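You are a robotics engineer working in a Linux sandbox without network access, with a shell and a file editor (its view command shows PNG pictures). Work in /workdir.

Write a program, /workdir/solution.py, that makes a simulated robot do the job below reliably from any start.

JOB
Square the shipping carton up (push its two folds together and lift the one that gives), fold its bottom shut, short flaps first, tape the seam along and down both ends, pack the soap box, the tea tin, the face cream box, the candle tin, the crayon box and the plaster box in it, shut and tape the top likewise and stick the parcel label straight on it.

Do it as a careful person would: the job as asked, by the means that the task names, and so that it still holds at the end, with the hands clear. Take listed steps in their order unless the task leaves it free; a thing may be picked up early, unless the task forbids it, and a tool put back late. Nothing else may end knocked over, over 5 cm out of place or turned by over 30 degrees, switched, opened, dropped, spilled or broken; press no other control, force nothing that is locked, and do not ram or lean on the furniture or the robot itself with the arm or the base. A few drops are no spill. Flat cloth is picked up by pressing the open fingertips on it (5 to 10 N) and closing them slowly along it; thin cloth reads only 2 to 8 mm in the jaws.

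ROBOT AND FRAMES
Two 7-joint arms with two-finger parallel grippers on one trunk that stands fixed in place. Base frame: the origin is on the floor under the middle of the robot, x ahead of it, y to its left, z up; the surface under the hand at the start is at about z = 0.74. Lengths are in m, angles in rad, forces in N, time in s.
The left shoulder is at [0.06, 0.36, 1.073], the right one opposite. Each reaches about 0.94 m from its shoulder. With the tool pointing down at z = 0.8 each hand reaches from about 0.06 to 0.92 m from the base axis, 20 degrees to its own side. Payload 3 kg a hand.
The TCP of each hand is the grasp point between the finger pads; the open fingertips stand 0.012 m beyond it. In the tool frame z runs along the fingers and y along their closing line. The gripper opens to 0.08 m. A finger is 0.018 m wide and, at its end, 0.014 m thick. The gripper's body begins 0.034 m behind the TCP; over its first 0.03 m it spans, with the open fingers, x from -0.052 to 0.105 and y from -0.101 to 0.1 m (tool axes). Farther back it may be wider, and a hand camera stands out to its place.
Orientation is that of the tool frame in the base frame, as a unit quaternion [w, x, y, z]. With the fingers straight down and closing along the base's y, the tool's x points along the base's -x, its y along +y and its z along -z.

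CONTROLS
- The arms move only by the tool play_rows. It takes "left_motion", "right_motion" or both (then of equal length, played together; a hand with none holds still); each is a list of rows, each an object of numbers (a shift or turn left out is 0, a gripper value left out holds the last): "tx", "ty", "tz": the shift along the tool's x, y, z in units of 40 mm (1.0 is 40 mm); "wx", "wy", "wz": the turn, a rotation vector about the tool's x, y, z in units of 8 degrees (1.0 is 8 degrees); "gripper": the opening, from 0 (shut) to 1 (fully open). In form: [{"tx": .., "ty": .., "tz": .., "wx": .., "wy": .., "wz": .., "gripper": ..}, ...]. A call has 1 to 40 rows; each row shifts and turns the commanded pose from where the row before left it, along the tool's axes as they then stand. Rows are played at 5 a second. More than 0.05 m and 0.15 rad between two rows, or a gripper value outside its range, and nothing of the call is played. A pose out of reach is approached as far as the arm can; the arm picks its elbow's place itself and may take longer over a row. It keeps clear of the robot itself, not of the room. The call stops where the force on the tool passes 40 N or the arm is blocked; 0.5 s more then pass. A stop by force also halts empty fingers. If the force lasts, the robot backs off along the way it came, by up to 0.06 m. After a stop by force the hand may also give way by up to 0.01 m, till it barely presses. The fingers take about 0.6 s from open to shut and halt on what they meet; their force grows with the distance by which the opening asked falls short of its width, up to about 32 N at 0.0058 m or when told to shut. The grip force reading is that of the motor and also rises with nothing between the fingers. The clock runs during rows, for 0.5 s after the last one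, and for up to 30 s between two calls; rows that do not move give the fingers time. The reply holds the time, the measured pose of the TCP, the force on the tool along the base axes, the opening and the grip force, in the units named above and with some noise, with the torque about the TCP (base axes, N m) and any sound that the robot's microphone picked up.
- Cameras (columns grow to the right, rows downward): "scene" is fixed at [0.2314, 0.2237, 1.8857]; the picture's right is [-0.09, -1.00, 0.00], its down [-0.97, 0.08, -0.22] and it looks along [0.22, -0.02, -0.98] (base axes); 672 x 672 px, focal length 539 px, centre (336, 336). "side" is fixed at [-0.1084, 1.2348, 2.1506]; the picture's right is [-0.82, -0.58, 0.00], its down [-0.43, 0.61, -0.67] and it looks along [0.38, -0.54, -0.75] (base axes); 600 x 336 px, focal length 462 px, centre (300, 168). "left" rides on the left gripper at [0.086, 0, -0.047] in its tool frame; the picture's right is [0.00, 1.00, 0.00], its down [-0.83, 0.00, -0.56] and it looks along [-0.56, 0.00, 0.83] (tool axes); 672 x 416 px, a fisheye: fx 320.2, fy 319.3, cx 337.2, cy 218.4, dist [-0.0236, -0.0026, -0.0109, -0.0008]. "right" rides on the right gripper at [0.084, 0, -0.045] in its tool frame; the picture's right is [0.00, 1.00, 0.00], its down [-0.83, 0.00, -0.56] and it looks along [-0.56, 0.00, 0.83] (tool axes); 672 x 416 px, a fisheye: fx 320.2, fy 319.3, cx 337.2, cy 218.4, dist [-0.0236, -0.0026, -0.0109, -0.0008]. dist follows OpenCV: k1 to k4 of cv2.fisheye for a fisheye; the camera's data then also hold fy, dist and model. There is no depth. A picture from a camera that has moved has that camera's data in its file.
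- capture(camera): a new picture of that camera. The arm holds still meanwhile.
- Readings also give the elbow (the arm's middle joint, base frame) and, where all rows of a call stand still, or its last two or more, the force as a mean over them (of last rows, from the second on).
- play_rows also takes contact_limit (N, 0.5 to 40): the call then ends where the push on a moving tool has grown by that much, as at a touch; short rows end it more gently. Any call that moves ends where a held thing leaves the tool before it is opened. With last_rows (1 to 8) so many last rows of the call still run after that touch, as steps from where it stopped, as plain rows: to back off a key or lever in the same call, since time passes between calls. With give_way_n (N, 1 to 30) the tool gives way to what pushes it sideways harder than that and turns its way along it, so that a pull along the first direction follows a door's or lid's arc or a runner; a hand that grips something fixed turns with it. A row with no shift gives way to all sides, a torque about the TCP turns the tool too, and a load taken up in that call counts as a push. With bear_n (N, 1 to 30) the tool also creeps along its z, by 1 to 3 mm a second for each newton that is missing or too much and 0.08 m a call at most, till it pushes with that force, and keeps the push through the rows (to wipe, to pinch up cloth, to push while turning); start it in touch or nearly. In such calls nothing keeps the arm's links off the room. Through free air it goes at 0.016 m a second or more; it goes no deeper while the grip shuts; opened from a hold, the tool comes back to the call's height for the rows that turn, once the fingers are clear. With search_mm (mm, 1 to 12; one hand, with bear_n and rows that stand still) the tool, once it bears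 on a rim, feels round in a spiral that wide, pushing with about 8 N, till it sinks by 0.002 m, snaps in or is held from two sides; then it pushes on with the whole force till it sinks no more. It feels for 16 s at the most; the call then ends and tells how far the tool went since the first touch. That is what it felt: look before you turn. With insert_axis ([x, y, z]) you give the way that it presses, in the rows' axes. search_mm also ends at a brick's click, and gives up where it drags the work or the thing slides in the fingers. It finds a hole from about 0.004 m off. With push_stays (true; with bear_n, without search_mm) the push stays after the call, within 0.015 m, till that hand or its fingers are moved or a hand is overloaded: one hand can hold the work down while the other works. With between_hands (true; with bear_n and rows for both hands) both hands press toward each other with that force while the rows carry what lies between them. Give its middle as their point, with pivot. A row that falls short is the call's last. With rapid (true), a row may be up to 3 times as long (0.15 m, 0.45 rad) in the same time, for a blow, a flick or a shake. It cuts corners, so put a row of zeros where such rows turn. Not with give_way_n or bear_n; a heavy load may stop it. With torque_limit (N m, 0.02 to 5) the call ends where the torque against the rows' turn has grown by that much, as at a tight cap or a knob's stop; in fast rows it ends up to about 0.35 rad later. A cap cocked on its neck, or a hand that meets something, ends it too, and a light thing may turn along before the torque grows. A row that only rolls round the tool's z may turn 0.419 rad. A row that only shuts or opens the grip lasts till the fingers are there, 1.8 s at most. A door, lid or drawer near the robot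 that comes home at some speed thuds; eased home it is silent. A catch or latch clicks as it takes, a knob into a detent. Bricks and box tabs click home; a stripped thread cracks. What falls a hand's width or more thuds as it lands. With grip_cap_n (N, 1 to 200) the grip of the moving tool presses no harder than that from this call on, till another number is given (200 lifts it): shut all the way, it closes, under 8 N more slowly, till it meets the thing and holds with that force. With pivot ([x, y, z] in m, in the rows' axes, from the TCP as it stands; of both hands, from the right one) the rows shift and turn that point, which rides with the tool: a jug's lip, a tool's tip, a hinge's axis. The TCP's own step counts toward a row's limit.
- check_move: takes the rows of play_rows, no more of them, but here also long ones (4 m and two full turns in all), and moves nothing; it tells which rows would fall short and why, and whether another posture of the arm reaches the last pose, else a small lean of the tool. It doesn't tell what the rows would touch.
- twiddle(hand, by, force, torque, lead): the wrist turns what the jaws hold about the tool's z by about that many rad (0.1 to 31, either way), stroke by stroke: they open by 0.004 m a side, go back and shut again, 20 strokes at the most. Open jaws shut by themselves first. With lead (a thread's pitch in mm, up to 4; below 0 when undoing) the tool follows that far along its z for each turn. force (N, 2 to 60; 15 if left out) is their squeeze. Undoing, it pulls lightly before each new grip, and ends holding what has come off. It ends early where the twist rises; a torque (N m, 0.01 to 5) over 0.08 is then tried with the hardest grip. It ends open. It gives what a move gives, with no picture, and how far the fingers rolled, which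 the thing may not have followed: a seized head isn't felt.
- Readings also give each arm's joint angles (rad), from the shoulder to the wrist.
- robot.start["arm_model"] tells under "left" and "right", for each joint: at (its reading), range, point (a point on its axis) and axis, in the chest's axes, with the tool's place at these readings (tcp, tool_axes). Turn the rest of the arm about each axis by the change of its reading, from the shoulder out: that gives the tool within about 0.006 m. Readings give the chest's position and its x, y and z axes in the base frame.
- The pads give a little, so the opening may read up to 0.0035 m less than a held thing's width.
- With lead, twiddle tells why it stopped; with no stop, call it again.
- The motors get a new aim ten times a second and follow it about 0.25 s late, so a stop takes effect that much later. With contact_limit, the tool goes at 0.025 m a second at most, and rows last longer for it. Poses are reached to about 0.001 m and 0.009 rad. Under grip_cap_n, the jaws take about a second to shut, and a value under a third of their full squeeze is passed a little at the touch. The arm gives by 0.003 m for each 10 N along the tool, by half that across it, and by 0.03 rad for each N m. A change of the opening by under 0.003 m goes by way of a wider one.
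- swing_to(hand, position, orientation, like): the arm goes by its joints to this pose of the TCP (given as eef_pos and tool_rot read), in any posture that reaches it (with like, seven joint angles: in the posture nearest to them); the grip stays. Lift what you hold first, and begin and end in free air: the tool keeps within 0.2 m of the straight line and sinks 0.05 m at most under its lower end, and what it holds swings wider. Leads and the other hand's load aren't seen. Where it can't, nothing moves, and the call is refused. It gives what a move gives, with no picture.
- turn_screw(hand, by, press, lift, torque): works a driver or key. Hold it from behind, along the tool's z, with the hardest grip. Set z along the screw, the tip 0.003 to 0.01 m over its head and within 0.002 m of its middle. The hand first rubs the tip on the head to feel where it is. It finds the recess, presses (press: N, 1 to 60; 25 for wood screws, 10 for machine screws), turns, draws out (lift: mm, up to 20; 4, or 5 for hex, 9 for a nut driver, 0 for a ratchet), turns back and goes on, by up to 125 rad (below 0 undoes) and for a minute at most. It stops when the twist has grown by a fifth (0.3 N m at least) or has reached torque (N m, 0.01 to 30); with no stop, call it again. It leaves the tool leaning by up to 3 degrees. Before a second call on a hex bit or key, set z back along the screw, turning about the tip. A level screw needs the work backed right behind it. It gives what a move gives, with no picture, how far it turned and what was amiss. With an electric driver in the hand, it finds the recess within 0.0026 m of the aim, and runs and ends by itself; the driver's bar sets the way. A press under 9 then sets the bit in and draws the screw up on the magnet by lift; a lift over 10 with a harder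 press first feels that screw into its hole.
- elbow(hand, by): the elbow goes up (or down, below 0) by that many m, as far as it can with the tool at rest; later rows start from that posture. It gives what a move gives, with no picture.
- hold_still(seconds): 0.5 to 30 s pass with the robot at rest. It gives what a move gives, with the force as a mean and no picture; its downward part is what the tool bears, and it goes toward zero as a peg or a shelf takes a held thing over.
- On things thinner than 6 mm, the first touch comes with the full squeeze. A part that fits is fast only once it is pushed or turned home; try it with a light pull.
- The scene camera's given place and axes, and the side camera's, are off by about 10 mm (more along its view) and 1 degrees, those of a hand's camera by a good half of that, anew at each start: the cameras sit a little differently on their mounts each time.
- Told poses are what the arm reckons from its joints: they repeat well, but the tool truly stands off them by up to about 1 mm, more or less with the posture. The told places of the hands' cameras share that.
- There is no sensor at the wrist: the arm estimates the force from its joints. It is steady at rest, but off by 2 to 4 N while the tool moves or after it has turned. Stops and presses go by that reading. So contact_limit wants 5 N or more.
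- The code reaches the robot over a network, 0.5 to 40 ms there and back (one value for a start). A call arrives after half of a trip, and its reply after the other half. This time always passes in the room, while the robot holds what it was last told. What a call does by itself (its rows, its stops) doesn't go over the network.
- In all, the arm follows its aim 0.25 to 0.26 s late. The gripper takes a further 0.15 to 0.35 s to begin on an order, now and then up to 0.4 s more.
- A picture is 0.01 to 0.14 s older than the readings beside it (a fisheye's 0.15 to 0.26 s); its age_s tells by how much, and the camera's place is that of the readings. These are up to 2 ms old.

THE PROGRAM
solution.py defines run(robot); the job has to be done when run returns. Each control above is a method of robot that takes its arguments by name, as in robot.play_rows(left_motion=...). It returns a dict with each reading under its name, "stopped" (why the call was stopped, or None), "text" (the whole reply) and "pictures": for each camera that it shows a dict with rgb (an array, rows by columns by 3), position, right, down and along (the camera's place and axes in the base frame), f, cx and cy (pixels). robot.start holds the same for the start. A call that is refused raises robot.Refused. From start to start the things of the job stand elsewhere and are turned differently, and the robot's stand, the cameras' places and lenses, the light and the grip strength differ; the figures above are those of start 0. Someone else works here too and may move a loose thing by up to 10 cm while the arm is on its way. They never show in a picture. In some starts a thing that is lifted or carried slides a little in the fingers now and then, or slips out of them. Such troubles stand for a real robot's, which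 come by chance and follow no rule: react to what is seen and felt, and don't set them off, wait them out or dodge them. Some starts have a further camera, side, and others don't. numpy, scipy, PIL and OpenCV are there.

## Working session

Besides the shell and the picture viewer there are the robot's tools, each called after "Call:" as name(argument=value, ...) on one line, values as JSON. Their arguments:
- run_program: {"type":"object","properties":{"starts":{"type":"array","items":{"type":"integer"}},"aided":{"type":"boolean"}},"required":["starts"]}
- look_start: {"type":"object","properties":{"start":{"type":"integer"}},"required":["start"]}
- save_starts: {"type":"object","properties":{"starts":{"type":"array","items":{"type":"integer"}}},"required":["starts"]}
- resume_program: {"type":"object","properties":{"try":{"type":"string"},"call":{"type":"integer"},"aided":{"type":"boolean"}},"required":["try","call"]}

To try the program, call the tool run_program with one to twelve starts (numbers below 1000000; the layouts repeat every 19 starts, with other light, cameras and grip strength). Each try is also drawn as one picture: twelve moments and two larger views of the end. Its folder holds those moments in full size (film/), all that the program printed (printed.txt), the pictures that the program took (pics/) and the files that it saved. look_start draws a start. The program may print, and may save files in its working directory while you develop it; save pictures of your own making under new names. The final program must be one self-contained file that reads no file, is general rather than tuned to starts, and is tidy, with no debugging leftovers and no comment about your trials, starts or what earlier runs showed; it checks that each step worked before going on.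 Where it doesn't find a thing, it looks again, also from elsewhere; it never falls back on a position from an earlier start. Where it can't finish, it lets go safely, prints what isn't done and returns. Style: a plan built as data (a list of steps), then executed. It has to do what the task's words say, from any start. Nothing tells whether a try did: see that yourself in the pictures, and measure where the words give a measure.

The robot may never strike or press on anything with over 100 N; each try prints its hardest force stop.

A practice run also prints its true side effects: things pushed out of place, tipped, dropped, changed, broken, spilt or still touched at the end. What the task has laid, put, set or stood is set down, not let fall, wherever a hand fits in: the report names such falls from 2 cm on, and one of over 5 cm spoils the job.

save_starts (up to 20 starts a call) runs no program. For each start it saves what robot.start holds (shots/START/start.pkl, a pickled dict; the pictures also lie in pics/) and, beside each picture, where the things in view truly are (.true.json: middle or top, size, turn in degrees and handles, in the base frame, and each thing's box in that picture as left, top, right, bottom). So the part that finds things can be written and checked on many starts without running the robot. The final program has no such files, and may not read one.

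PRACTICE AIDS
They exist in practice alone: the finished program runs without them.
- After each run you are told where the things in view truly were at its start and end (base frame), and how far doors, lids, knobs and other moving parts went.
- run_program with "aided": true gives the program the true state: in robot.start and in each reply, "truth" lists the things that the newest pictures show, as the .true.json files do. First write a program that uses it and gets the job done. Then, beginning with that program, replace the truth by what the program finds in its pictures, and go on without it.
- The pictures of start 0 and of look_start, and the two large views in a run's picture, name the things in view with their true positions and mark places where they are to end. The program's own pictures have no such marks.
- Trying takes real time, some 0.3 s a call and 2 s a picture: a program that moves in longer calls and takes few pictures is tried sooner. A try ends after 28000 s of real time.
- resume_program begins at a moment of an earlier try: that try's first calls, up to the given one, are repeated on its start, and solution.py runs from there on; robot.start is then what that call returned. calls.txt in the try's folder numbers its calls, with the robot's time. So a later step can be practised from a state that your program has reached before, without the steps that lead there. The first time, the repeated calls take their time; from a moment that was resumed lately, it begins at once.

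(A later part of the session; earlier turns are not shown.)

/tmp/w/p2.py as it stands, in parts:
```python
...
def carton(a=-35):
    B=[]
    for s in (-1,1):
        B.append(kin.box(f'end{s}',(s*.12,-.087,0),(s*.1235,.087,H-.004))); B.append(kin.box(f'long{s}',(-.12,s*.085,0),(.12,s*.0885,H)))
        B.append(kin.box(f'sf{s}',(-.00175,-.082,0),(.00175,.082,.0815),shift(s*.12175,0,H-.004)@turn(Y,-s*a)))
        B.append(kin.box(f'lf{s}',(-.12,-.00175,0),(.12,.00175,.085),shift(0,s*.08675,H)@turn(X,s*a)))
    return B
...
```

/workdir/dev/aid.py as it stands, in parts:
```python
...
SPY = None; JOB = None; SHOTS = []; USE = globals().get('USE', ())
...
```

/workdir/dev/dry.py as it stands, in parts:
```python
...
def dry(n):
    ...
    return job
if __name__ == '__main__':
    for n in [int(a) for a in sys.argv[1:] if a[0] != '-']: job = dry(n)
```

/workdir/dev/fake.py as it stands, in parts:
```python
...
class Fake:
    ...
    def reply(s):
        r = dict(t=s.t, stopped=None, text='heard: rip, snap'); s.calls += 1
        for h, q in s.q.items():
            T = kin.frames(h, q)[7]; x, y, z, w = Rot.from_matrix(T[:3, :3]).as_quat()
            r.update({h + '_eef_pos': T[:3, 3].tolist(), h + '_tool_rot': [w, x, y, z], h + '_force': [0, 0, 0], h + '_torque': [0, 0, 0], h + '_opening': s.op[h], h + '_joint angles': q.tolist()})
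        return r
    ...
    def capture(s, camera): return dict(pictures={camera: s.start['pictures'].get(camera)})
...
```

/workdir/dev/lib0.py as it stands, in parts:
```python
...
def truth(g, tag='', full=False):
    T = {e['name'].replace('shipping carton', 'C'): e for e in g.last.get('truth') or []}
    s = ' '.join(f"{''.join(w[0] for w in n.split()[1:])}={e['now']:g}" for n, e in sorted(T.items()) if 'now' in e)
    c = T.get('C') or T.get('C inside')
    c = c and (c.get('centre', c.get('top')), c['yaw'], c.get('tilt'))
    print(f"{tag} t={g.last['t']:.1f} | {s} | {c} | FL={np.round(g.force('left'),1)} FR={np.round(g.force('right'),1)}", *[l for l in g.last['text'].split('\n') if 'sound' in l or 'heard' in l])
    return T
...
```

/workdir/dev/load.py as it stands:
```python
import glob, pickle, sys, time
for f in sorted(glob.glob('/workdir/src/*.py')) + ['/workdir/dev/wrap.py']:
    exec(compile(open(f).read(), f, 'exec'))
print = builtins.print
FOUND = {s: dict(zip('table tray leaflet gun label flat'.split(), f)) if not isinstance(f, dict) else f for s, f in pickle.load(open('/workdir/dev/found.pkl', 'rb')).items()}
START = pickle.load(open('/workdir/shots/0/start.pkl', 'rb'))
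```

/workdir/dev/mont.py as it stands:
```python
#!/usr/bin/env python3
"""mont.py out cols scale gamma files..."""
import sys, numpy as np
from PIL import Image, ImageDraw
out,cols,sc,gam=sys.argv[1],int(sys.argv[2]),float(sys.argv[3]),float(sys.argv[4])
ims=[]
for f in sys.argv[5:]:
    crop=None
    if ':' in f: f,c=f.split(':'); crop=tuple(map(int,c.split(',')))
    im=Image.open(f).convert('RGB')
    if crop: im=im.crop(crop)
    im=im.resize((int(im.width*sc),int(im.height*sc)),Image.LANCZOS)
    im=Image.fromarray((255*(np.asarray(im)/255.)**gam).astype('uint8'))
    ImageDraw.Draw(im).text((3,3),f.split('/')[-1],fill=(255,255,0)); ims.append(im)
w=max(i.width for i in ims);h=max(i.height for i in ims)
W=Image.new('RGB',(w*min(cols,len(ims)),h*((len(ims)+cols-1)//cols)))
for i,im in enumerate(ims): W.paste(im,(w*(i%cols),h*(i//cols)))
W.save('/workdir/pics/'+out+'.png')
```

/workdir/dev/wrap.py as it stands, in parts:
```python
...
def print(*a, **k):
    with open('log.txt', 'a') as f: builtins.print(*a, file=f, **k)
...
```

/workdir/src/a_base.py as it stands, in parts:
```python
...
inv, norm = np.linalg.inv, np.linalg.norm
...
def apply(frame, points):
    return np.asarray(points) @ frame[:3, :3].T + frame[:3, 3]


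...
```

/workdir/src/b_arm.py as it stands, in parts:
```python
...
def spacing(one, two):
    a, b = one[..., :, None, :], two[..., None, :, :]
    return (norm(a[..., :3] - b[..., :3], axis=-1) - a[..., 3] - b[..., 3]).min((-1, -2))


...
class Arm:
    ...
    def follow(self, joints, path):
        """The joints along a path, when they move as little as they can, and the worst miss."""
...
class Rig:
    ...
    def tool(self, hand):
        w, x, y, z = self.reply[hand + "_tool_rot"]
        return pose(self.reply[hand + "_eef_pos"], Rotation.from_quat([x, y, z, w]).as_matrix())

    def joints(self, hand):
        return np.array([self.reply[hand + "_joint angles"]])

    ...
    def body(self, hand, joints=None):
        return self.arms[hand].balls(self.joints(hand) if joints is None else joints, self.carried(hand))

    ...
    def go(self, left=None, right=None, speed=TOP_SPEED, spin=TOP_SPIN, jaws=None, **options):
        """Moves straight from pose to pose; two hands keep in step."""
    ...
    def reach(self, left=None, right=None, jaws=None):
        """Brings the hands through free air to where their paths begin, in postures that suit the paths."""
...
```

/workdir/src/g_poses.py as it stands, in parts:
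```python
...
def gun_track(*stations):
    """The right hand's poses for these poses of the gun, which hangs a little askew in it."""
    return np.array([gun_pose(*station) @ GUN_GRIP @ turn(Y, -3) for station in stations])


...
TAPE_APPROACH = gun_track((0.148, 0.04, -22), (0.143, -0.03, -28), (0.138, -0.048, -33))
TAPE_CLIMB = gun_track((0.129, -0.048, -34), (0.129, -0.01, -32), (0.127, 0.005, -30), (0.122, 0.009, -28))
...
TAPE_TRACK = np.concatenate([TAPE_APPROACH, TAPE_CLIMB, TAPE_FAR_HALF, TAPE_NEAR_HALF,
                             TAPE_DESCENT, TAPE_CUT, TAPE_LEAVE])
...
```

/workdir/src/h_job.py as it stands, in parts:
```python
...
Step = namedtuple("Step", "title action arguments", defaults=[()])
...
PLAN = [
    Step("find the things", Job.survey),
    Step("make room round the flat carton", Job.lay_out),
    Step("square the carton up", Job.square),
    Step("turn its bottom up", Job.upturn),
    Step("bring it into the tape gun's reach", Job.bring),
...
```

```bash
cd /workdir; dev/lg 036_start18 1 1 | head -12;  dev/lg 036_start0 1 1; dev/lg 036_start0 6 6 | head -24; dev/lg 036_start3 4 10
```

```text
--- 036_start18
== 1 make room round the flat carton (call 20,cpu 10,02:56:44)
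 #21 swin t=32.1 L(.344,.264,.963) F(1,2,1) o80 | lw=2 
 #22 play1 t=33.5 L(.344,.264,.963) F(1,2,1) o4 | lw=2 
 #23 play11 t=36.3 R(.564,.263,.965) F(3,0,-4) o5 | lw=2 
FLAT guess (.3743,.2680,.7400,-3.0) truth (.3770,.2710,.7400,-3.6)
 #27 swin t=4.3 L(.347,.267,.776) F(2,2,1) o4 | lw=2 C[.377,.271,.742] -3/0 
 #28 play1 t=41.0 L(.347,.268,.776) F(2,2,1) o4 | lw=2 C[.377,.271,.742] -3/0 
 #29 play4 t=44.3 R(.568,.264,.778) F(4,1,-2) o5 | lw=2 C[.377,.271,.742] -3/0 
 #30 play4 t=46.4 L(.347,.267,.764) F(-1,2,21) o3 R(.568,.264,.767) F(4,-0,8) o5 | lw=2 C[.377,.27,.742] -3/0 
 #31 play15 t=48.1 L(.353,.278,.764) F(-1,2,14) o3 R(.557,.212,.767) F(0,-4,4) o5 | lw=2 C[.382,.278,.742] -16/0 STOP stopped in row 7 (left hand): the force on the tool passed its limit at 40 N
Traceback (most recent call last):
--- 036_start0
== 1 make room round the flat carton (call 20,cpu 10,02:56:44)
 #21 play9 t=3.4 L(.487,.259,.964) F(-1,0,2) o4 R(.413,.061,.966) F(-2,-1,-1) o4 | lw=2 
FLAT guess (.4766,.2354,.7400,-109.8) truth (.4770,.2400,.7400,-109.7)
 #25 play4 t=33.1 L(.487,.263,.776) F(-1,-1,2) o4 R(.413,.066,.778) F(-1,-2,-1) o4 | lw=2 C[.477,.24,.742] -110/0 
 #26 play4 t=34.5 L(.486,.263,.764) F(-5,1,17) o4 R(.413,.066,.767) F(-4,-6,14) o4 | lw=2 C[.477,.24,.742] -110/0 
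 #27 play3 t=35.6 L(.462,.276,.765) F(-1,-0,15) o4 R(.439,.067,.767) F(-7,-3,11) o4 | lw=2 C[.459,.252,.742] -97/0 
 #28 play2 t=36.5 L(.460,.276,.820) F(-0,0,1) o4 R(.441,.066,.821) F(-1,-3,-3) o4 | lw=2 C[.458,.252,.742] -96/0 
--- 036_start0
== 6 fold the bottom's long flaps (call 80,cpu 16,02:59:14)
 #81 play20 t=134.3 L(.406,.157,1.050) F(-1,-0,-0) o80 R(.490,.057,1.053) F(-4,-2,-2) o0 | bbf=-1 fbf=-1 lbf=70 lw=88 rbf=69 C[.39,.263,.876] -170/90 
 #82 play6 t=136.1 L(.404,.167,.941) F(-1,-2,3) o80 R(.487,.078,1.032) F(-4,-3,-3) o0 | bbf=-1 fbf=-3 lbf=89 lw=88 rbf=89 C[.389,.266,.876] -170/90 
 #83 play8 t=138.2 R(.474,.152,.999) F(-1,-5,4) o0 | bbf=39 fbf=-1 lbf=89 lw=88 rbf=89 C[.387,.271,.876] -169/90 
 #84 play3 t=139.5 L(.398,.197,1.060) F(-2,0,-0) o80 | bbf=38 fbf=-1 lbf=84 lw=88 rbf=89 C[.387,.272,.876] -169/90 
 #85 play7 t=141.4 R(.478,.132,.940) F(-6,-4,29) o0 | bbf=90 fbf=-1 lbf=90 lw=88 rbf=90 C[.393,.244,.876] -169/91 
 #86 play12 t=144.3 L(.329,.241,1.052) F(-1,0,0) o60 | bbf=90 fbf=-1 lbf=90 lw=88 rbf=90 C[.393,.243,.876] -169/91 
 #87 play14 t=147.7 L(.343,.168,.945) F(-1,6,10) o61 | bbf=90 fbf=81 lbf=90 lw=88 rbf=90 C[.393,.242,.876] -169/91 
 #88 play1 t=148.4 L(.343,.167,.940) F(-1,5,12) o60 | bbf=90 fbf=89 lbf=90 lw=88 rbf=90 C[.393,.242,.876] -169/91 
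 #89 play2 t=149.5 R(.496,.085,.997) F(-2,-3,-3) o0 | bbf=89 fbf=89 lbf=90 lw=88 rbf=90 C[.394,.239,.876] -170/91 
 #90 play19 t=153.2 R(.373,.052,1.137) F(-1,0,-2) o0 | bbf=89 fbf=89 lbf=90 rbf=90 C[.394,.239,.876] -170/91 
Traceback (most recent call last):
 File "solution.py",line 1632,in run
 try: step.action(job,*step.arguments)
 File "solution.py",line 1368,in fold_long
 rig.reach(right=self.watch("right"))
 File "solution.py",line 449,in reach
 self.play({hand: ways[hand].before for hand in group},jaws)
 File "solution.py",line 408,in play
 raise Trouble(self.reply["stopped"] or "an arm fell short of its aim")
<run_path>.Trouble: an arm fell short of its aim
--- 036_start3
== 4 bring it into the tape gun's reach (call 60,cpu 16,02:58:29)
 #61 swin t=10.5 R(.659,.021,1.037) F(0,-4,-1) o30 | lw=90 C[.486,.022,.876] -90/90 
 #62 play1 t=101.7 R(.659,.021,1.037) F(-0,-4,-0) o40 | lw=90 C[.486,.022,.876] -90/90 
 #63 play2 t=102.6 R(.659,.022,.998) F(-0,-6,0) o40 | lw=90 C[.486,.022,.876] -90/90 
 #64 play1 t=103.9 R(.659,.022,.997) F(-1,-5,0) o3 | lw=90 C[.486,.023,.876] -90/90 
 #65 play14 t=107.2 R(.551,-.063,1.001) F(-0,1,0) o3 | bbf=-1 lw=87 C[.588,.106,.877] 170/89 
 #66 play1 t=108.4 R(.552,-.063,1.001) F(0,1,1) o40 | bbf=-1 lw=87 C[.588,.104,.876] 170/90 
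 #67 play2 t=109.3 R(.552,-.063,1.061) F(-0,2,-0) o40 | bbf=-1 lw=87 C[.588,.104,.876] 170/90 
 #68 play9 t=111.6 L(.487,.161,1.136) F(-6,2,4) o30 R(.487,-.116,1.135) F(0,-3,1) o40 | bbf=-1 lw=87 C[.588,.104,.876] 170/90 
CARTON guess (.5670,.0222,.9270,-1.0) tilt [0. 0.] skew .3 [-0. 0. 0. 0.] [0. 0. 0. 0.]
 truth (.5693,.0191,.9275,-9.8) tilt [0. 0.] skew 2.7 [-0. 0. -1. 0.] [0. 0. 0. 0.]
== 5 fold the bottom's short flaps (call 71,cpu 16,02:58:51)
 #72 play7 t=115.6 L(.378,.049,1.040) F(-6,3,6) o80 R(.760,-.011,1.041) F(-1,-5,0) o80 | bbf=-1 lw=87 C[.588,.104,.876] 170/90 
 #73 play33 t=122.7 L(.439,.040,.919) F(-6,2,12) o80 R(.699,-.003,.920) F(-1,-5,6) o80 | lbf=125 lw=88 rbf=127 C[.588,.103,.876] 169/90 
 #75 play6 t=126.7 L(.430,.041,1.036) F(-6,3,4) o80 R(.708,-.001,1.036) F(-1,-4,-1) o80 | bbf=-1 fbf=-1 lbf=68 lw=88 rbf=69 C[.586,.105,.876] 170/90 
 #76 play6 t=128.6 L(.489,.157,1.136) F(-5,1,4) o80 R(.489,-.119,1.137) F(-0,-2,1) o80 | bbf=-1 fbf=-1 lbf=68 lw=88 rbf=69 C[.586,.105,.876] 170/90 
CARTON guess (.5693,.0191,.9270,-9.8) tilt [0. 0.] skew 2.7 [64. 64. -1. 0.] [0. 0. 0. 0.]
 truth (.5679,.0198,.9272,-1.1) tilt [0. 0.] skew 1.9 [69. 68. -1. -1.] [0. 0. 0. 0.]
== 6 fold the bottom's long flaps (call 79,cpu 16,02:59:14)
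 #80 play26 t=136.1 L(.564,.000,1.050) F(6,-2,-5) o80 R(.610,-.123,1.053) F(0,-5,-1) o0 | bbf=-1 fbf=-1 lbf=68 lw=88 rbf=69 C[.586,.105,.876] 170/90 
 #81 play6 t=137.8 L(.566,.011,.941) F(5,-1,-3) o79 R(.613,-.101,1.032) F(1,-6,-1) o0 | bbf=-1 fbf=-2 lbf=89 lw=88 rbf=89 C[.588,.11,.876] 170/90 
 #82 play8 t=139.9 R(.627,-.028,.999) F(1,-7,6) o0 | bbf=40 fbf=-2 lbf=89 lw=88 rbf=89 C[.588,.112,.876] 170/90 
 #83 play3 t=141.0 L(.571,.040,1.060) F(6,-1,-6) o80 | bbf=41 fbf=-2 lbf=84 lw=88 rbf=89 C[.588,.111,.876] 170/90 
 #84 play7 t=143.0 R(.623,-.047,.940) F(-2,-6,27) o0 | bbf=90 fbf=-1 lbf=90 lw=88 rbf=90 C[.583,.086,.876] 170/91 
 #85 play12 t=146.0 L(.521,.104,1.051) F(-1,0,1) o60 | bbf=90 fbf=-1 lbf=90 lw=88 rbf=90 C[.583,.085,.876] 170/91 
 #86 play14 t=149.3 L(.509,.031,.945) F(1,5,9) o60 | bbf=90 fbf=79 lbf=90 lw=88 rbf=90 C[.583,.083,.876] 170/91 
 #87 play1 t=15.1 L(.509,.031,.941) F(-0,4,10) o60 | bbf=90 fbf=88 lbf=90 lw=88 rbf=90 C[.583,.083,.876] 170/91 
 #88 play2 t=151.1 R(.623,-.099,.996) F(-0,-7,-3) o0 | bbf=89 fbf=88 lbf=90 lw=88 rbf=90 C[.583,.08,.876] 169/91 
 #89 play14 t=154.5 R(.488,-.118,1.136) F(1,-3,0) o0 | bbf=89 fbf=88 lbf=90 rbf=90 C[.583,.081,.876] 169/91 
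CARTON guess (.5679,.0198,.9270,-1.1) tilt [0. 0.] skew 1.9 [90 90 90 90] [0. 0. 0. 0.]
 truth (.5644,-.0051,.9250,-1.6) tilt [0. 1.1] skew 1.9 [90. 90. 89. 88.] [-0. 0. 0. 0.]
== 7 take the tape gun (call 92,cpu 17,02:59:54)
 #93 play7 t=157.6 R(.653,-.318,.924) F(0,-1,1) o45 | bbf=89 fbf=88 lbf=90 rbf=90 C[.584,.081,.876] 169/91 
GUN guess (.5841,-.3300,.7690,1.8) truth (.5850,-.3330,.7690,11.0)
 #96 play3 t=159.9 R(.624,-.325,.824) F(0,0,0) o45 | bbf=89 fbf=88 lbf=90 rbf=90 C[.584,.081,.876] 169/91 
 #97 play3 t=161.0 R(.624,-.325,.758) F(0,-1,1) o45 | bbf=89 fbf=88 lbf=90 rbf=90 C[.584,.081,.876] 169/91 
 #98 play1 t=161.8 R(.624,-.325,.754) F(1,0,1) o45 | bbf=89 fbf=88 lbf=90 rbf=90 C[.584,.081,.876] 169/91 
 #99 play1 t=163.4 R(.623,-.325,.754) F(0,1,2) o22 | bbf=89 fbf=88 lbf=90 rbf=90 C[.584,.081,.876] 169/91 
 #100 play2 t=164.4 R(.624,-.325,.833) F(-0,1,-4) o22 | bbf=89 fbf=89 lbf=90 rbf=90 C[.584,.081,.876] 169/91 
== 8 tape the bottom (call 100,cpu 17,03:00:12)
 #101 play18 t=168.6 R(.814,-.035,1.135) F(-2,5,-2) o22 | bbf=89 fbf=89 lbf=90 rbf=90 C[.584,.081,.876] 169/91 
 #102 play8 t=17.8 R(.834,-.039,1.026) F(-3,6,-1) o22 | bbf=89 fbf=89 lbf=90 rbf=90 C[.584,.081,.876] 169/91 
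 #103 play12 t=173.8 R(.807,-.036,1.094) F(2,4,0) o22 | bbf=89 fbf=90 lbf=90 rbf=90 C[.583,.08,.876] 169/91 
 #104 play9 t=176.1 R(.702,-.018,1.101) F(7,3,-2) o35 | bbf=90 fbf=90 lbf=90 rbf=90 C[.578,.078,.876] 167/91 heard: rip 
 #105 play2 t=177.0 L(.508,.030,.966) F(-2,1,2) o60 | bbf=72 fbf=55 lbf=89 rbf=88 C[.536,.091,.876] 169/90 
 #106 play12 t=18.0 L(.577,.066,.974) F(-8,4,6) o80 | bbf=52 fbf=52 lbf=87 lw=90 C[.503,.175,.876] 160/90 
 #107 play3 t=181.1 L(.577,.067,.940) F(-8,2,10) o80 | bbf=52 fbf=76 lbf=89 lw=90 C[.509,.192,.876] 160/90 
 #108 play21 t=185.8 R(.325,.056,1.088) F(-3,3,-3) o22 | bbf=40 fbf=70 lbf=89 lw=88 C[.538,.23,.877] 127/90 heard: snap 
 #109 play11 t=188.6 R(.305,.059,1.001) F(-2,1,-3) o22 | bbf=40 fbf=70 lbf=89 lw=88 C[.538,.23,.876] 127/90 
 #110 play6 t=19.3 R(.350,.051,1.036) F(-2,3,-2) o22 | bbf=40 fbf=70 lbf=89 lw=88 C[.538,.23,.876] 127/90 
 #111 play5 t=191.8 R(.347,.052,1.159) F(-4,2,-2) o22 | bbf=40 fbf=70 lbf=89 lw=88 C[.537,.23,.876] 127/90 
 #112 play3 t=192.9 L(.588,.125,1.023) F(-8,3,6) o80 | bbf=42 fbf=42 lbf=88 lw=89 rbf=88 C[.557,.248,.876] 141/90 
== 9 put the tape gun back (call 112,cpu 17,03:01:11)
 #113 play22 t=197.9 R(.623,-.326,.814) F(1,1,-3) o22 | bbf=42 fbf=42 lbf=88 lw=89 C[.557,.248,.876] 141/90 
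 #114 play2 t=198.8 R(.624,-.326,.770) F(0,0,0) o22 | bbf=42 fbf=42 lbf=88 lw=89 C[.557,.248,.876] 141/90 
 #115 play2 t=199.7 R(.623,-.326,.755) F(0,-1,-1) o22 | bbf=42 fbf=42 lbf=88 lw=89 C[.557,.248,.876] 141/90 
 #116 play1 t=20.9 R(.623,-.326,.755) F(0,0,-0) o45 | bbf=42 fbf=42 lbf=88 lw=89 C[.557,.248,.876] 141/90 
 #117 play2 t=201.8 R(.623,-.326,.834) F(-0,-1,0) o45 | bbf=42 fbf=42 lbf=88 lw=89 C[.557,.248,.876] 141/90 
 #118 play12 t=204.8 L(.484,.133,1.135) F(-6,2,6) o80 R(.484,-.143,1.137) F(-1,-3,-1) o45 | bbf=42 fbf=42 lbf=88 lw=89 rbf=88 C[.557,.248,.876] 141/90 
CARTON guess (.5644,-.0051,.9270,-1.6) tilt [0. 0.] skew 1.9 [90. 90. 89. 88.] [-0. 0. 0. 0.]
 truth (.5016,.1807,.9272,-38.9) tilt [0. .1] skew 1.2 [88. 88. 42. 42.] [-0. 0. 6. 0.]
== 10 turn the carton upright (call 121,cpu 17,03:01:32)
 #122 swin t=21.6 L(.594,.290,.929) F(-3,2,1) o80 | bbf=42 fbf=42 ftf=1 lbf=88 lw=89 rbf=88 
 #123 play1 t=211.9 L(.594,.290,.929) F(-3,2,2) o30 | bbf=42 fbf=42 ftf=1 lbf=88 lw=89 rbf=88 
 #124 play8 t=214.1 R(.413,.067,.930) F(-3,-4,1) o30 | bbf=42 btf=6 fbf=42 ftf=1 lbf=88 lw=89 rbf=88 
 #125 play2 t=215.0 L(.576,.268,.889) F(-3,2,2) o30 R(.431,.089,.890) F(-2,-3,1) o30 | bbf=42 btf=6 fbf=42 ftf=1 lbf=88 lw=89 rbf=88 
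 #126 play4 t=216.3 L(.568,.261,.889) F(10,20,-1) o30 R(.440,.100,.889) F(-18,-21,6) o30 | bbf=42 btf=5 fbf=42 ftf=2 lbf=88 lw=89 rbf=88 
 #127 play16 t=22.0 L(.571,.126,.880) F(-10,19,8) o31 R(.570,-.081,.880) F(0,-20,-0) o30 | bbf=42 btf=5 fbf=42 ftf=1 lbf=87 lw=90 rbf=87 
 #128 play4 t=221.4 L(.570,.131,.867) F(-9,2,9) o30 R(.570,-.087,.868) F(0,-6,-1) o30 | bbf=42 btf=5 fbf=42 ftf=1 lbf=87 lw=90 rbf=87 
 #129 play3 t=222.5 L(.570,.175,.927) F(-9,3,8) o30 R(.569,-.132,.927) F(-1,-4,-0) o30 | bbf=42 btf=5 fbf=42 ftf=1 lbf=87 lw=90 
 #130 play10 t=225.2 L(.482,.161,1.103) F(-5,2,5) o30 R(.482,-.116,1.104) F(0,-3,-0) o30 | bbf=42 btf=5 fbf=42 ftf=1 lbf=87 lw=90 
CARTON guess (.5320,.0222,.8645,-9.0) tilt [0. 0.] skew 1.2 [88. 88. 42. 42.] [-0. 0. 6. 0.]
 truth (.5311,.0218,.8634,-89.4) tilt [.1 .1] skew .1 [88. 87. 42. 42.] [-0. -0. 6. 1.]
 #134 play8 t=229.4 L(.607,.166,.921) F(-3,3,2) o30 R(.609,-.121,.923) F(-2,-3,1) o30 | bbf=42 btf=5 fbf=42 ftf=1 lbf=87 lw=90 C[.581,.109,.863] -90/90 
 #135 play2 t=231.1 L(.608,.138,.880) F(-4,3,2) o30 R(.609,-.092,.882) F(-2,-3,0) o30 | bbf=42 btf=5 fbf=42 ftf=1 lbf=87 lw=90 C[.581,.109,.863] -90/90 
 #136 play4 t=232.4 L(.611,.126,.880) F(-4,20,3) o31 R(.611,-.080,.882) F(-4,-20,3) o30 | bbf=42 btf=5 fbf=42 ftf=1 lbf=87 lw=90 C[.583,.109,.864] -168/90 
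 #137 play17 t=236.3 L(.572,.125,.834) F(-9,19,11) o30 R(.570,-.081,.835) F(-0,-22,1) o30 | bbf=79 btf=5 fbf=79 ftf=1 lbf=89 lw=89 C[.589,.108,.807] 0/89 
 #138 play4 t=237.6 L(.570,.131,.820) F(-10,3,9) o30 R(.570,-.088,.823) F(0,-4,-1) o30 | bbf=61 btf=5 fbf=58 ftf=1 lbf=88 lw=89 C[.588,.103,.844] 0/96 
 #139 play3 t=238.9 L(.570,.176,.880) F(-9,3,8) o30 R(.569,-.132,.882) F(0,-6,-1) o30 | bbf=60 btf=5 fbf=52 ftf=1 lw=89 C[.588,.081,.86] 0/108 
 #140 play10 t=241.5 L(.508,.161,1.053) F(-6,1,4) o30 R(.507,-.117,1.056) F(-1,-4,0) o30 | btf=5 fbf=51 ftf=1 lbf=88 lw=89 C[.588,.032,.889] 0/128 
CARTON guess (.5870,.0222,.8455,.0) tilt [0. 0.] skew .0 [0 0 0 0] [90 90 90 90]
 truth (.5886,-.0683,.8756,-.3) tilt [ .1 38.1] skew -.6 [-0. 1. 5. 1.] [88. 88. 42. 51.]
```

```bash
cd /workdir; sed -i "s#s/0\\\\.\\\\(\[0-9\]\\\\)/.\\\\1/g#s/\\\\([^0-9]\\\\)0\\\\.\\\\([0-9]\\\\)/\\\\1.\\\\2/g#" dev/lg; grep sed dev/lg | cut -c180-330; dev/lg 036_start12 8 9 | head -24; ls runs/036_start12/pics | tail -10 | grep png; python3 dev/mont.py a 3 1 1 $(ls runs/036_start12/pics/*.png | tail -3)
```

```text
 -e 's/\([^0-9]\)0\.\([0-9]\)/\1.\2/g; s/ bw=[0-9]*//; s/ rw=[0-9]*//; s/, /,/g; s/ (the readings.*//; s/  */ /g' | cut -c1-200; done
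--- 036_start12
== 8 tape the bottom (call 99,cpu 17,03:00:14)
 #100 play23 t=168.8 R(.766,.065,1.136) F(-2,-0,-2) o22 | bbf=90 fbf=90 lbf=90 rbf=90 C[.52,.15,.876] 177/91 
 #101 play8 t=171.7 R(.785,.064,1.026) F(-1,-2,-3) o22 | bbf=90 fbf=90 lbf=90 rbf=90 C[.52,.15,.876] 177/91 
 #102 play12 t=174.6 R(.758,.064,1.095) F(1,-4,-1) o22 | bbf=90 fbf=90 lbf=90 rbf=90 C[.52,.15,.876] 177/91 heard: rip,rip 
 #103 play9 t=176.9 R(.651,.067,1.102) F(10,-5,-3) o34 | bbf=90 fbf=90 lbf=90 rbf=90 C[.519,.149,.876] 176/91 heard: rip 
 #104 play2 t=177.9 L(.452,.089,.966) F(1,0,-2) o60 | bbf=90 btf=6 lbf=90 lw=90 C[.273,.181,.803] -179/90 heard: snap 
 #105 play12 t=180.8 L(.515,.135,.974) F(2,-1,0) o80 | btf=6 fbf=90 lbf=90 lw=90 C[.274,.181,.803] -179/90 
 #106 play3 t=181.9 L(.515,.135,.939) F(4,-0,-0) o80 | btf=6 fbf=90 lbf=90 lw=90 C[.274,.181,.803] -179/90 
 #107 play21 t=186.7 R(.268,.091,1.087) F(-1,-0,-5) o22 | bbf=90 fbf=90 lbf=90 lw=90 C[.272,.181,.799] -180/90 
 #108 play11 t=189.5 R(.248,.092,1.003) F(1,-1,-1) o23 | bbf=90 fbf=90 lbf=90 ltf=2 lw=90 C[.272,.181,.798] -180/90 
 #109 play6 t=191.2 R(.293,.088,1.038) F(-0,-1,-2) o24 | bbf=90 fbf=90 lbf=90 ltf=2 lw=90 C[.271,.181,.798] -180/90 
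 #110 play5 t=192.8 R(.291,.089,1.159) F(-3,0,-6) o22 | btf=6 fbf=90 lbf=90 ltf=2 lw=90 C[.271,.181,.798] -180/90 
 #111 play3 t=193.9 L(.518,.195,1.024) F(2,-1,-2) o80 | C[.543,.243,.153] 176/93 heard: thud,thud 
== 9 put the tape gun back (call 111,cpu 17,03:01:19)
 #112 play21 t=198.8 R(.532,-.212,.814) F(-0,-0,-4) o22 | C[.558,.248,.136] 171/90 
 #113 play2 t=199.7 R(.532,-.212,.769) F(-0,-0,0) o22 | C[.558,.248,.136] 171/90 
 #114 play2 t=200.7 R(.532,-.211,.756) F(-0,0,1) o22 | C[.558,.248,.136] 171/90 
 #115 play1 t=201.8 R(.532,-.211,.755) F(1,0,-0) o45 | C[.558,.248,.136] 171/90 
 #116 play2 t=202.7 R(.531,-.212,.834) F(-1,0,-0) o45 | C[.558,.248,.136] 171/90 
 #117 play9 t=205.0 L(.433,.200,1.136) F(2,1,-1) o80 R(.433,-.077,1.137) F(3,3,0) o45 | C[.558,.248,.136] 171/90 
Traceback (most recent call last):
 File "solution.py",line 1632,in run
 try: step.action(job,*step.arguments)
146_left.png
147_right.png
148_scene.png
149_left.png
150_right.png
```

View /workdir/pics/a.png

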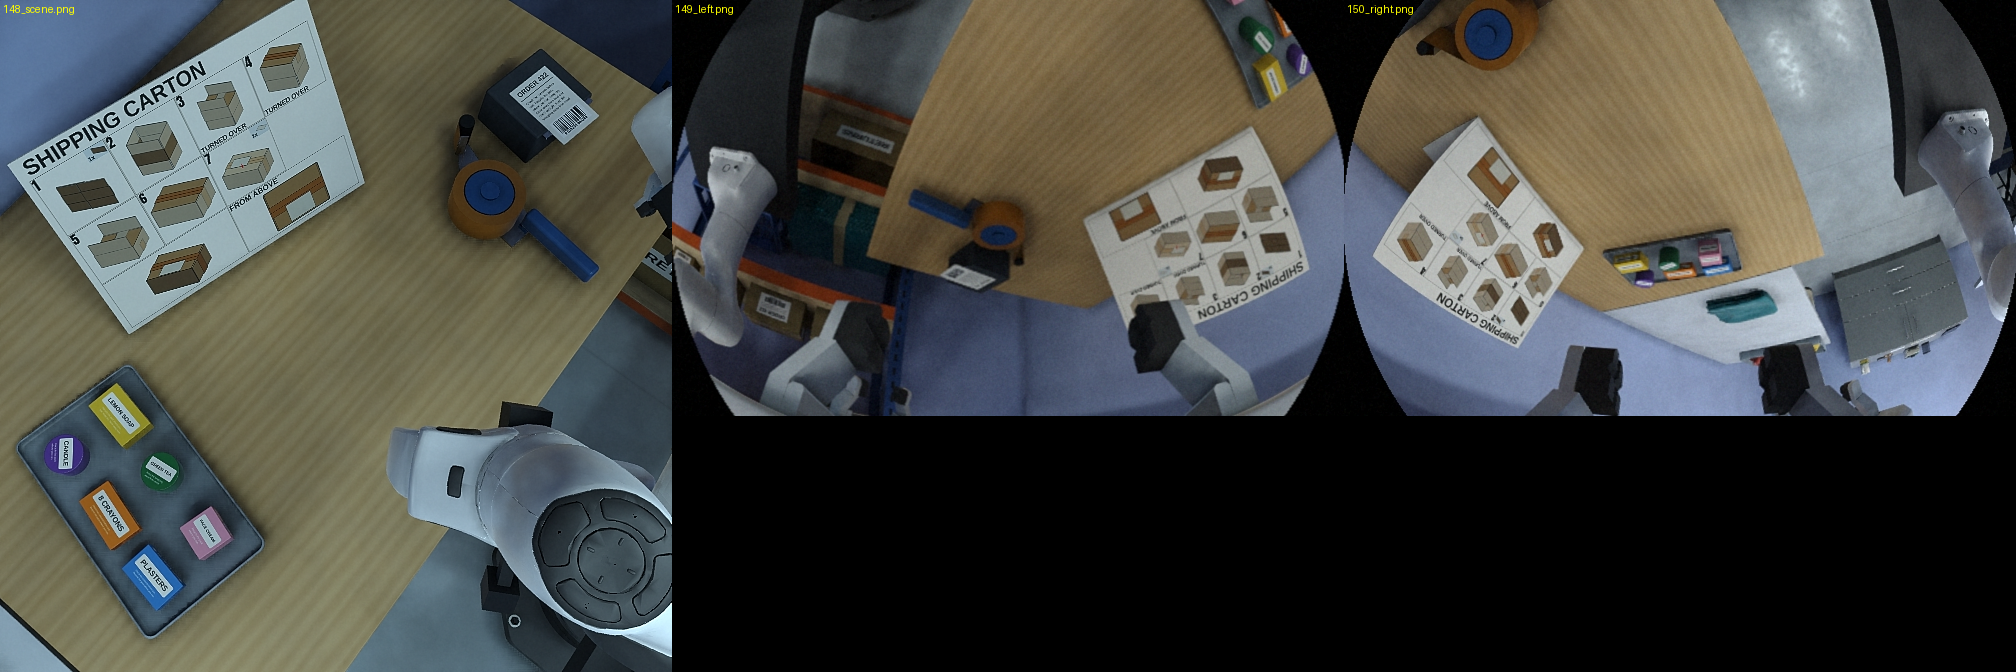

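```bash
cd /workdir; cat dev/e11.py | cut -c1-220; cat > /tmp/x.py <<'EOF'
def ex(job):
    rig, frame = job.rig, job.carton.frame
    def gun():
        e = SPY.truth.get('blue tape gun')
        if e: print('   gun', apply(inv(rig.tool('right')), [e['centre'], e['handles'][0]]).round(4).tolist(), np.round(rig.reply['right_torque'], 2))
    rig.reach(right=frame @ TAPE_TRACK)
    rig.go(right=frame @ TAPE_APPROACH, speed=0.1); gun()
    for p in [*TAPE_CLIMB, *gun_track((.11, .009, -26), (.10, .009, -25), (.08, .009, -25), (.06, .009, -25))]:
        rig.go(right=frame @ p, speed=0.04); gun(); SPY.capture(camera='left')
PLAN[8] = Step('ex', ex)
EOF
dev/res 036_start12 8 8 /tmp/x.py
```

```text
GRIP = pose([.045, 0, -.016], turn(Y, -3) @ DOWN)
def main(robot):
    g = Rig(robot); truth(g, 'start')
    g.aim['left'] = pose([.522, .12, .935], DOWN)
    g.aim['right'] = pose([.771, .136, 1.067], frame(Y, Z))
    c = A(.582, .106, .929); t = turn(Z, 173) @ X
    def P(s, h, lam=0): return gun(c + t * s + Z * h, t, lam)
    def rep(tag):
        truth(g, tag); e = thing(g, 'blue tape gun')
        print('    roller', np.round(((g.at('right') @ inv(GRIP) @ A(.235, -.033, 0, 1))[:3] - c) @ np.column_stack([t, np.cross(Z, t), Z]), 4), 'M', g.last['right_torque'], e and (e['centre'], e['tilt']), [x for x in g.
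    g.move(right=P(-.146, -.05)); rep('near')
    for s in (-.138, -.134, -.130):
        g.move(right=P(s, -.05), speed=.03); rep(f'wall {s}')
    g.shot('side')
    for h in (-.035, -.02, 0):
        g.move(right=P(-.130, h), speed=.05); rep(f'up {h}')
    g.move(right=[P(-.127, .006, -5), P(-.122, .009, -12)], speed=.05); rep('corner')
    g.move(right=P(-.10, .008, -25), speed=.06); rep('top')
    for s in (-.08, -.05, -.02):
        g.move(right=P(s, .008, -25), speed=.06); rep(f'top {s}')
    g.say(); g.shot('side'); g.shot('scene')
    g.move(left=shift(g.aim['left'], Z * .06), speed=.06); rep('left up')
    g.move(left=look_pose(c + A(.02, .2, .15), c + A(.06, 0, 0), Z)); rep('look'); g.shot('left')
call 99
1648 solution.py
```

Call:
resume_program(try="036_start12", call=99, aided=true)

```text
start 12: the program ran to its end; ended at 181 s after 18 calls; force stops 0; side effects: parcel back bottom is still touched; parcel front bottom is still touched; tape gun is still touched; picture: runs/037_start12/film.png
truly, at the start (base frame, m): shipping carton middle [0.573, 0.151, 0.742], turned -93.0 degrees; soap box middle [0.839, 0.378, 0.758], turned 170.0 degrees; shipping carton inside top [0.529, 0.153, 0.828], turned -93.0 degrees; tea tin middle [0.741, 0.399, 0.765], turned -173.0 degrees; face cream box middle [0.643, 0.421, 0.765], turned 163.0 degrees; candle tin middle [0.857, 0.461, 0.761], turned 132.0 degrees; crayon box middle [0.76, 0.483, 0.754], turned 165.0 degrees; plaster box middle [0.662, 0.505, 0.757], turned 171.0 degrees; parcel label middle [0.641, -0.369, 0.815], turned -101.0 degrees; shipping carton back bottom flap middle [0.47, -0.013, 0.752], turned to 0.0 degrees (shut 90.0, open 0.0); shipping carton back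 wall middle [0.563, -0.019, 0.752], turned to 178.0 degrees (shut 90.0, open 0.0); shipping carton left bottom flap middle [0.485, 0.191, 0.749], turned to 0.0 degrees (shut 90.0, open 0.0); shipping carton left wall middle [0.575, 0.186, 0.749], turned to 2.0 degrees (shut 90.0, open 0.0); shipping carton back top flap middle [0.657, -0.024, 0.752], turned to 0.0 degrees (shut 90.0, open 0.0); shipping carton front bottom flap middle [0.48, 0.156, 0.742], turned to 0.0 degrees (shut 90.0, open 0.0); blue tape gun middle [0.586, -0.202, 0.769], turned -9.0 degrees
truly, at the end (base frame, m): shipping carton middle [0.518, 0.149, 0.876], turned 176.0 degrees; soap box middle [0.839, 0.378, 0.758], turned 170.0 degrees; shipping carton inside top [0.512, 0.061, 0.919], turned 176.0 degrees; tea tin middle [0.741, 0.399, 0.765], turned -173.0 degrees; face cream box middle [0.643, 0.421, 0.765], turned 163.0 degrees; candle tin middle [0.857, 0.461, 0.761], turned 132.0 degrees; crayon box middle [0.76, 0.483, 0.754], turned 165.0 degrees; plaster box middle [0.662, 0.505, 0.757], turned 171.0 degrees; parcel label middle [0.641, -0.369, 0.815], turned -101.0 degrees; shipping carton right bottom flap middle [0.431, 0.065, 0.921], turned to 90.0 degrees (shut 90.0, open 0.0); shipping carton front bottom flap middle [0.515, 0.105, 0.926], turned to 90.3 degrees (shut 90.0, open 0.0); blue tape gun middle [0.702, 0.048, 1.045], turned -118.0 degrees; shipping carton back bottom flap middle [0.504, 0.018, 0.924], turned to 90.0 degrees (shut 90.0, open 0.0); shipping carton right wall middle [0.388, 0.07, 0.874], turned to 88.0 degrees (shut 90.0, open 0.0); shipping carton back wall middle [0.501, -0.024, 0.873], turned to 92.0 degrees (shut 90.0, open 0.0); shipping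 carton left bottom flap middle [0.588, 0.058, 0.921], turned to 90.0 degrees (shut 90.0, open 0.0)
truly, parts that move: shipping carton back bottom flap turns from 90 (shut) to 0 (open) degrees: 0 at the start, -0.8 to 90.3 on the way, 90 at the end; shipping carton back wall turns from 90 (shut) to 0 (open) degrees: 178 at the start, 45 to 178 on the way, 92 at the end; shipping carton left bottom flap turns from 90 (shut) to 0 (open) degrees: 0 at the start, 0 to 124.5 on the way, 90 at the end; shipping carton left wall turns from 90 (shut) to 0 (open) degrees: 2 at the start, 2 to 135 on the way, 87.8 at the end; shipping carton back top flap turns from 90 (shut) to 0 (open) degrees: 0 at the start, -1.6 to 17.4 on the way, 17 at the end; shipping carton front bottom flap turns from 90 (shut) to 0 (open) degrees: 0 at the start, -1.6 to 90.3 on the way, 90.3 at the end; shipping carton front top flap turns from 90 (shut) to 0 (open) degrees: 0 at the start, -5.1 to 3.6 on the way, -4.8 at the end; shipping carton left top flap turns from 90 (shut) to 0 (open) degrees: 0 at the start, 0 to 0 on the way, 0 at the end
```

```bash
cd /workdir; dev/lg 037 | sed 's/|.*C\[/ [/'; python3 dev/mont.py a 4 1.2 1 $(ls runs/037*/pics/*left.png | tail -8 | sed 's/$/:140,100,540,416/')
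```

```text
--- 037_start12
== 8 ex (call 99,cpu 0,03:08:39)
 #100 play23 t=168.8 R(.766,.065,1.136) F(-2,-0,-2) o22  [.52,.15,.876] 177/91 
 #101 play8 t=171.7 R(.785,.064,1.026) F(-1,-2,-3) o22  [.52,.15,.876] 177/91 
 gun [[-.0548,.0163,-.0077],[.0376,-.0004,-.0195]] [ 0. -.29 .08]
 #102 play1 t=172.4 R(.780,.063,1.025) F(4,-2,-2) o22  [.52,.15,.876] 177/91 heard: rip 
 gun [[-.0547,.0185,-.0078],[.0374,-.0002,-.0197]] [-.05 -1.08 -.01]
 #104 play6 t=174.2 R(.775,.063,1.065) F(2,-0,-2) o22  [.52,.15,.876] 177/91 heard: rip 
 gun [[-.0544,.018,-.008],[.0376,-.001,-.0194]] [ .1 -.9 -.15]
 #106 play3 t=175.3 R(.767,.065,1.087) F(1,-2,1) o22  [.52,.15,.876] 177/91 
 gun [[-.0545,.0184,-.0083],[.0372,-.0017,-.0197]] [ .02 -.44 -.09]
 #108 play2 t=176.2 R(.757,.064,1.095) F(2,-2,-1) o22  [.52,.15,.876] 177/91 heard: rip 
 gun [[-.0545,.019,-.0082],[.0378,-.0015,-.0194]] [ .1 -1.03 -.23]
 #110 play3 t=177.4 R(.742,.064,1.103) F(5,-2,4) o23  [.52,.15,.876] 177/91 
 gun [[-.0536,.0213,-.0086],[.0384,-.0025,-.0195]] [ .09 -1.13 -.49]
 #112 play2 t=178.3 R(.730,.065,1.108) F(9,-1,9) o24  [.519,.149,.876] 177/91 
 gun [[-.0513,.0231,-.0089],[.0385,-.0051,-.0189]] [ .15 -1.06 -.15]
 #114 play3 t=179.4 R(.713,.065,1.115) F(15,-1,19) o25  [.519,.149,.876] 176/91 
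 gun [[-.0504,.0254,-.0106],[.0389,-.0064,-.0184]] [ .4 -2.24 -.51]
 #116 play3 t=180.6 R(.688,.067,1.101) F(3,-2,-3) o29  [.518,.149,.876] 176/91 heard: rip 
 gun [[-.0467,.0346,-.0159],[.0358,-.0127,-.0118]] [ 0. -1.6 -.26]
```

View /workdir/pics/a.png

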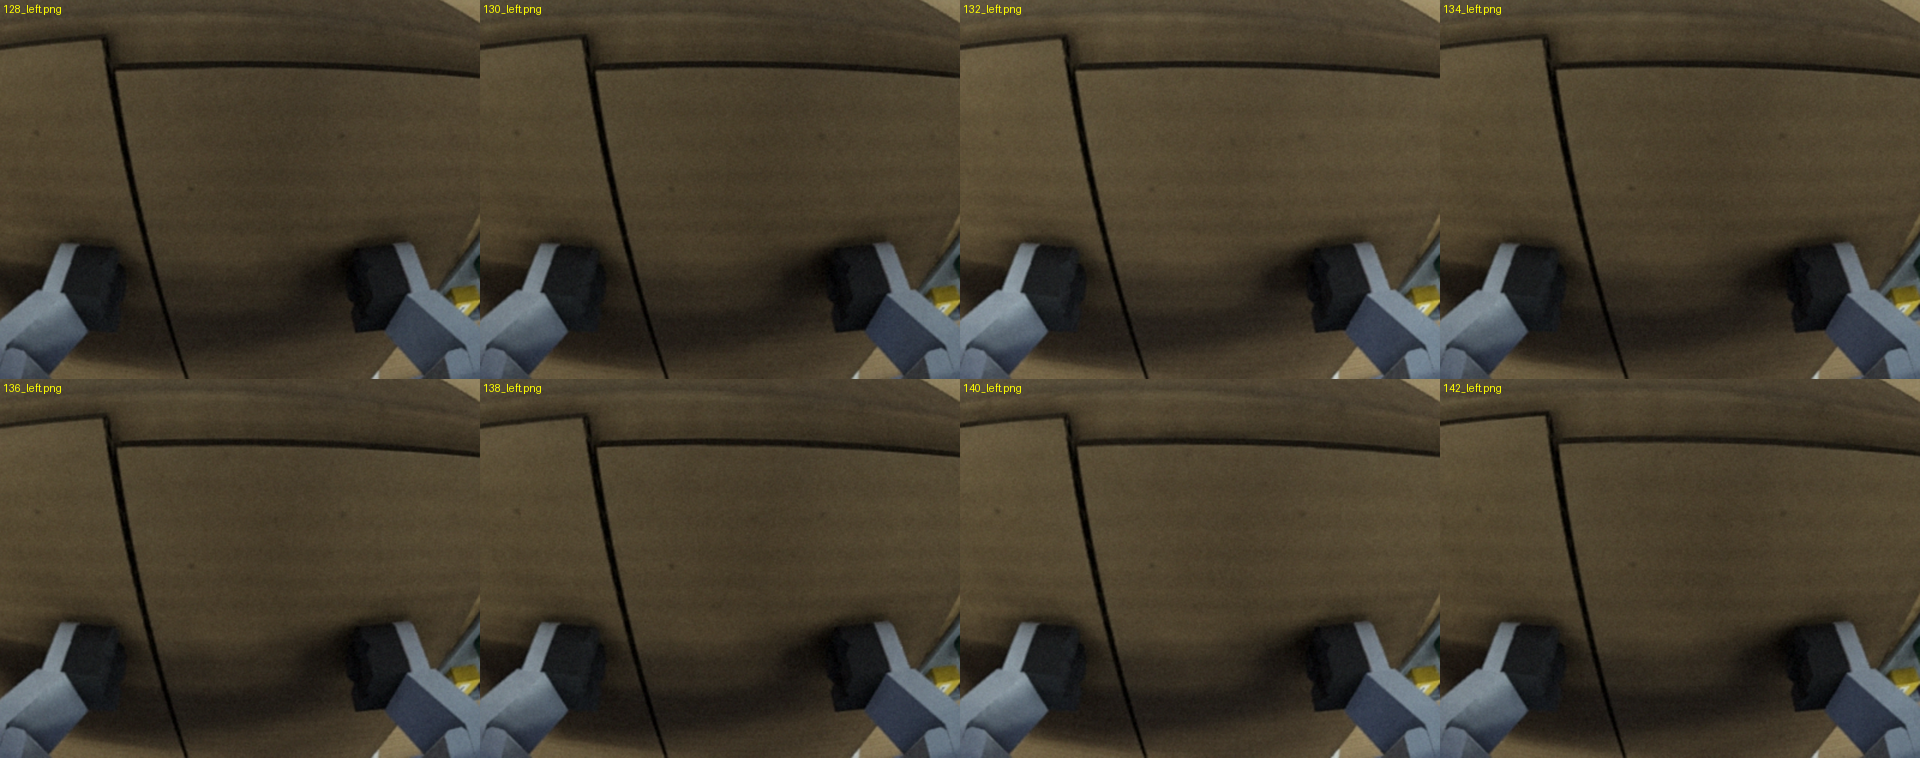

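```bash
cd /workdir; cat > /tmp/w/t.py <<'EOF'
import sys; sys.argv = ['x']; exec(open('/workdir/dev/dry.py').read().replace("__name__ == '__main__'", "0"))
del PLAN[7:]
job = dry(0); rig = job.rig
L = rig.aim['left'].copy(); L[:3, 3] = (.343, .167, .940); ql = rig.arms['left'].follow(rig.joints('left'), [L] * 3)[0][-1]
print(rig.aim['right'][:3, 3], rig.joints('right'), rig.arms['right'].low, rig.arms['right'].high)
for p in ((.373, .052, 1.137), (.35, .045, 1.137), (.329, .039, 1.137)):
    R = rig.aim['right'].copy(); R[:3, 3] = p; qr = rig.arms['right'].follow(rig.joints('right'), [R] * 3)[0][-1]
    print(p, spacing(rig.body('left', ql), rig.body('right', qr)), qr)
EOF
python3 /tmp/w/t.py; ls runs/036_start0/film; python3 dev/mont.py a 2 1 1 $(ls runs/036_start0/pics/*scene.png | tail -1)  $(ls runs/036_start0/pics/*right.png | tail -1)
```

```text
0 total t=126 swings=3 calls=69 edge 0.25 work (0.3967,0.1784,0.7400,11.0)
[0.3171 0.0405 1.1367] [[ 0.984  -0.4299  0.0111  2.4455  0.0303  0.795  -0.07  ]] [-2.8623 -1.7279 -2.8623  0.1047 -2.8623 -0.576  -3.6477] [2.8623 1.7279 2.8623 3.0369 2.8623 3.1241 2.0769]
(0.373, 0.052, 1.137) [0.0339] [[ 0.9665 -0.2982 -0.0518  2.3242  0.0394  0.7868 -0.1559]]
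(0.35, 0.045, 1.137) [0.0408] [[ 0.9719 -0.3588 -0.0283  2.3816  0.0334  0.789  -0.123 ]]
(0.329, 0.039, 1.137) [0.045] [[ 0.9783 -0.413  -0.0059  2.4301  0.0308  0.7939 -0.0926]]
00_0s.png
01_13s.png
02_36s.png
03_52s.png
04_68s.png
05_80s.png
06_91s.png
07_106s.png
08_122s.png
09_136s.png
10_153s.png
11_153s.png
```

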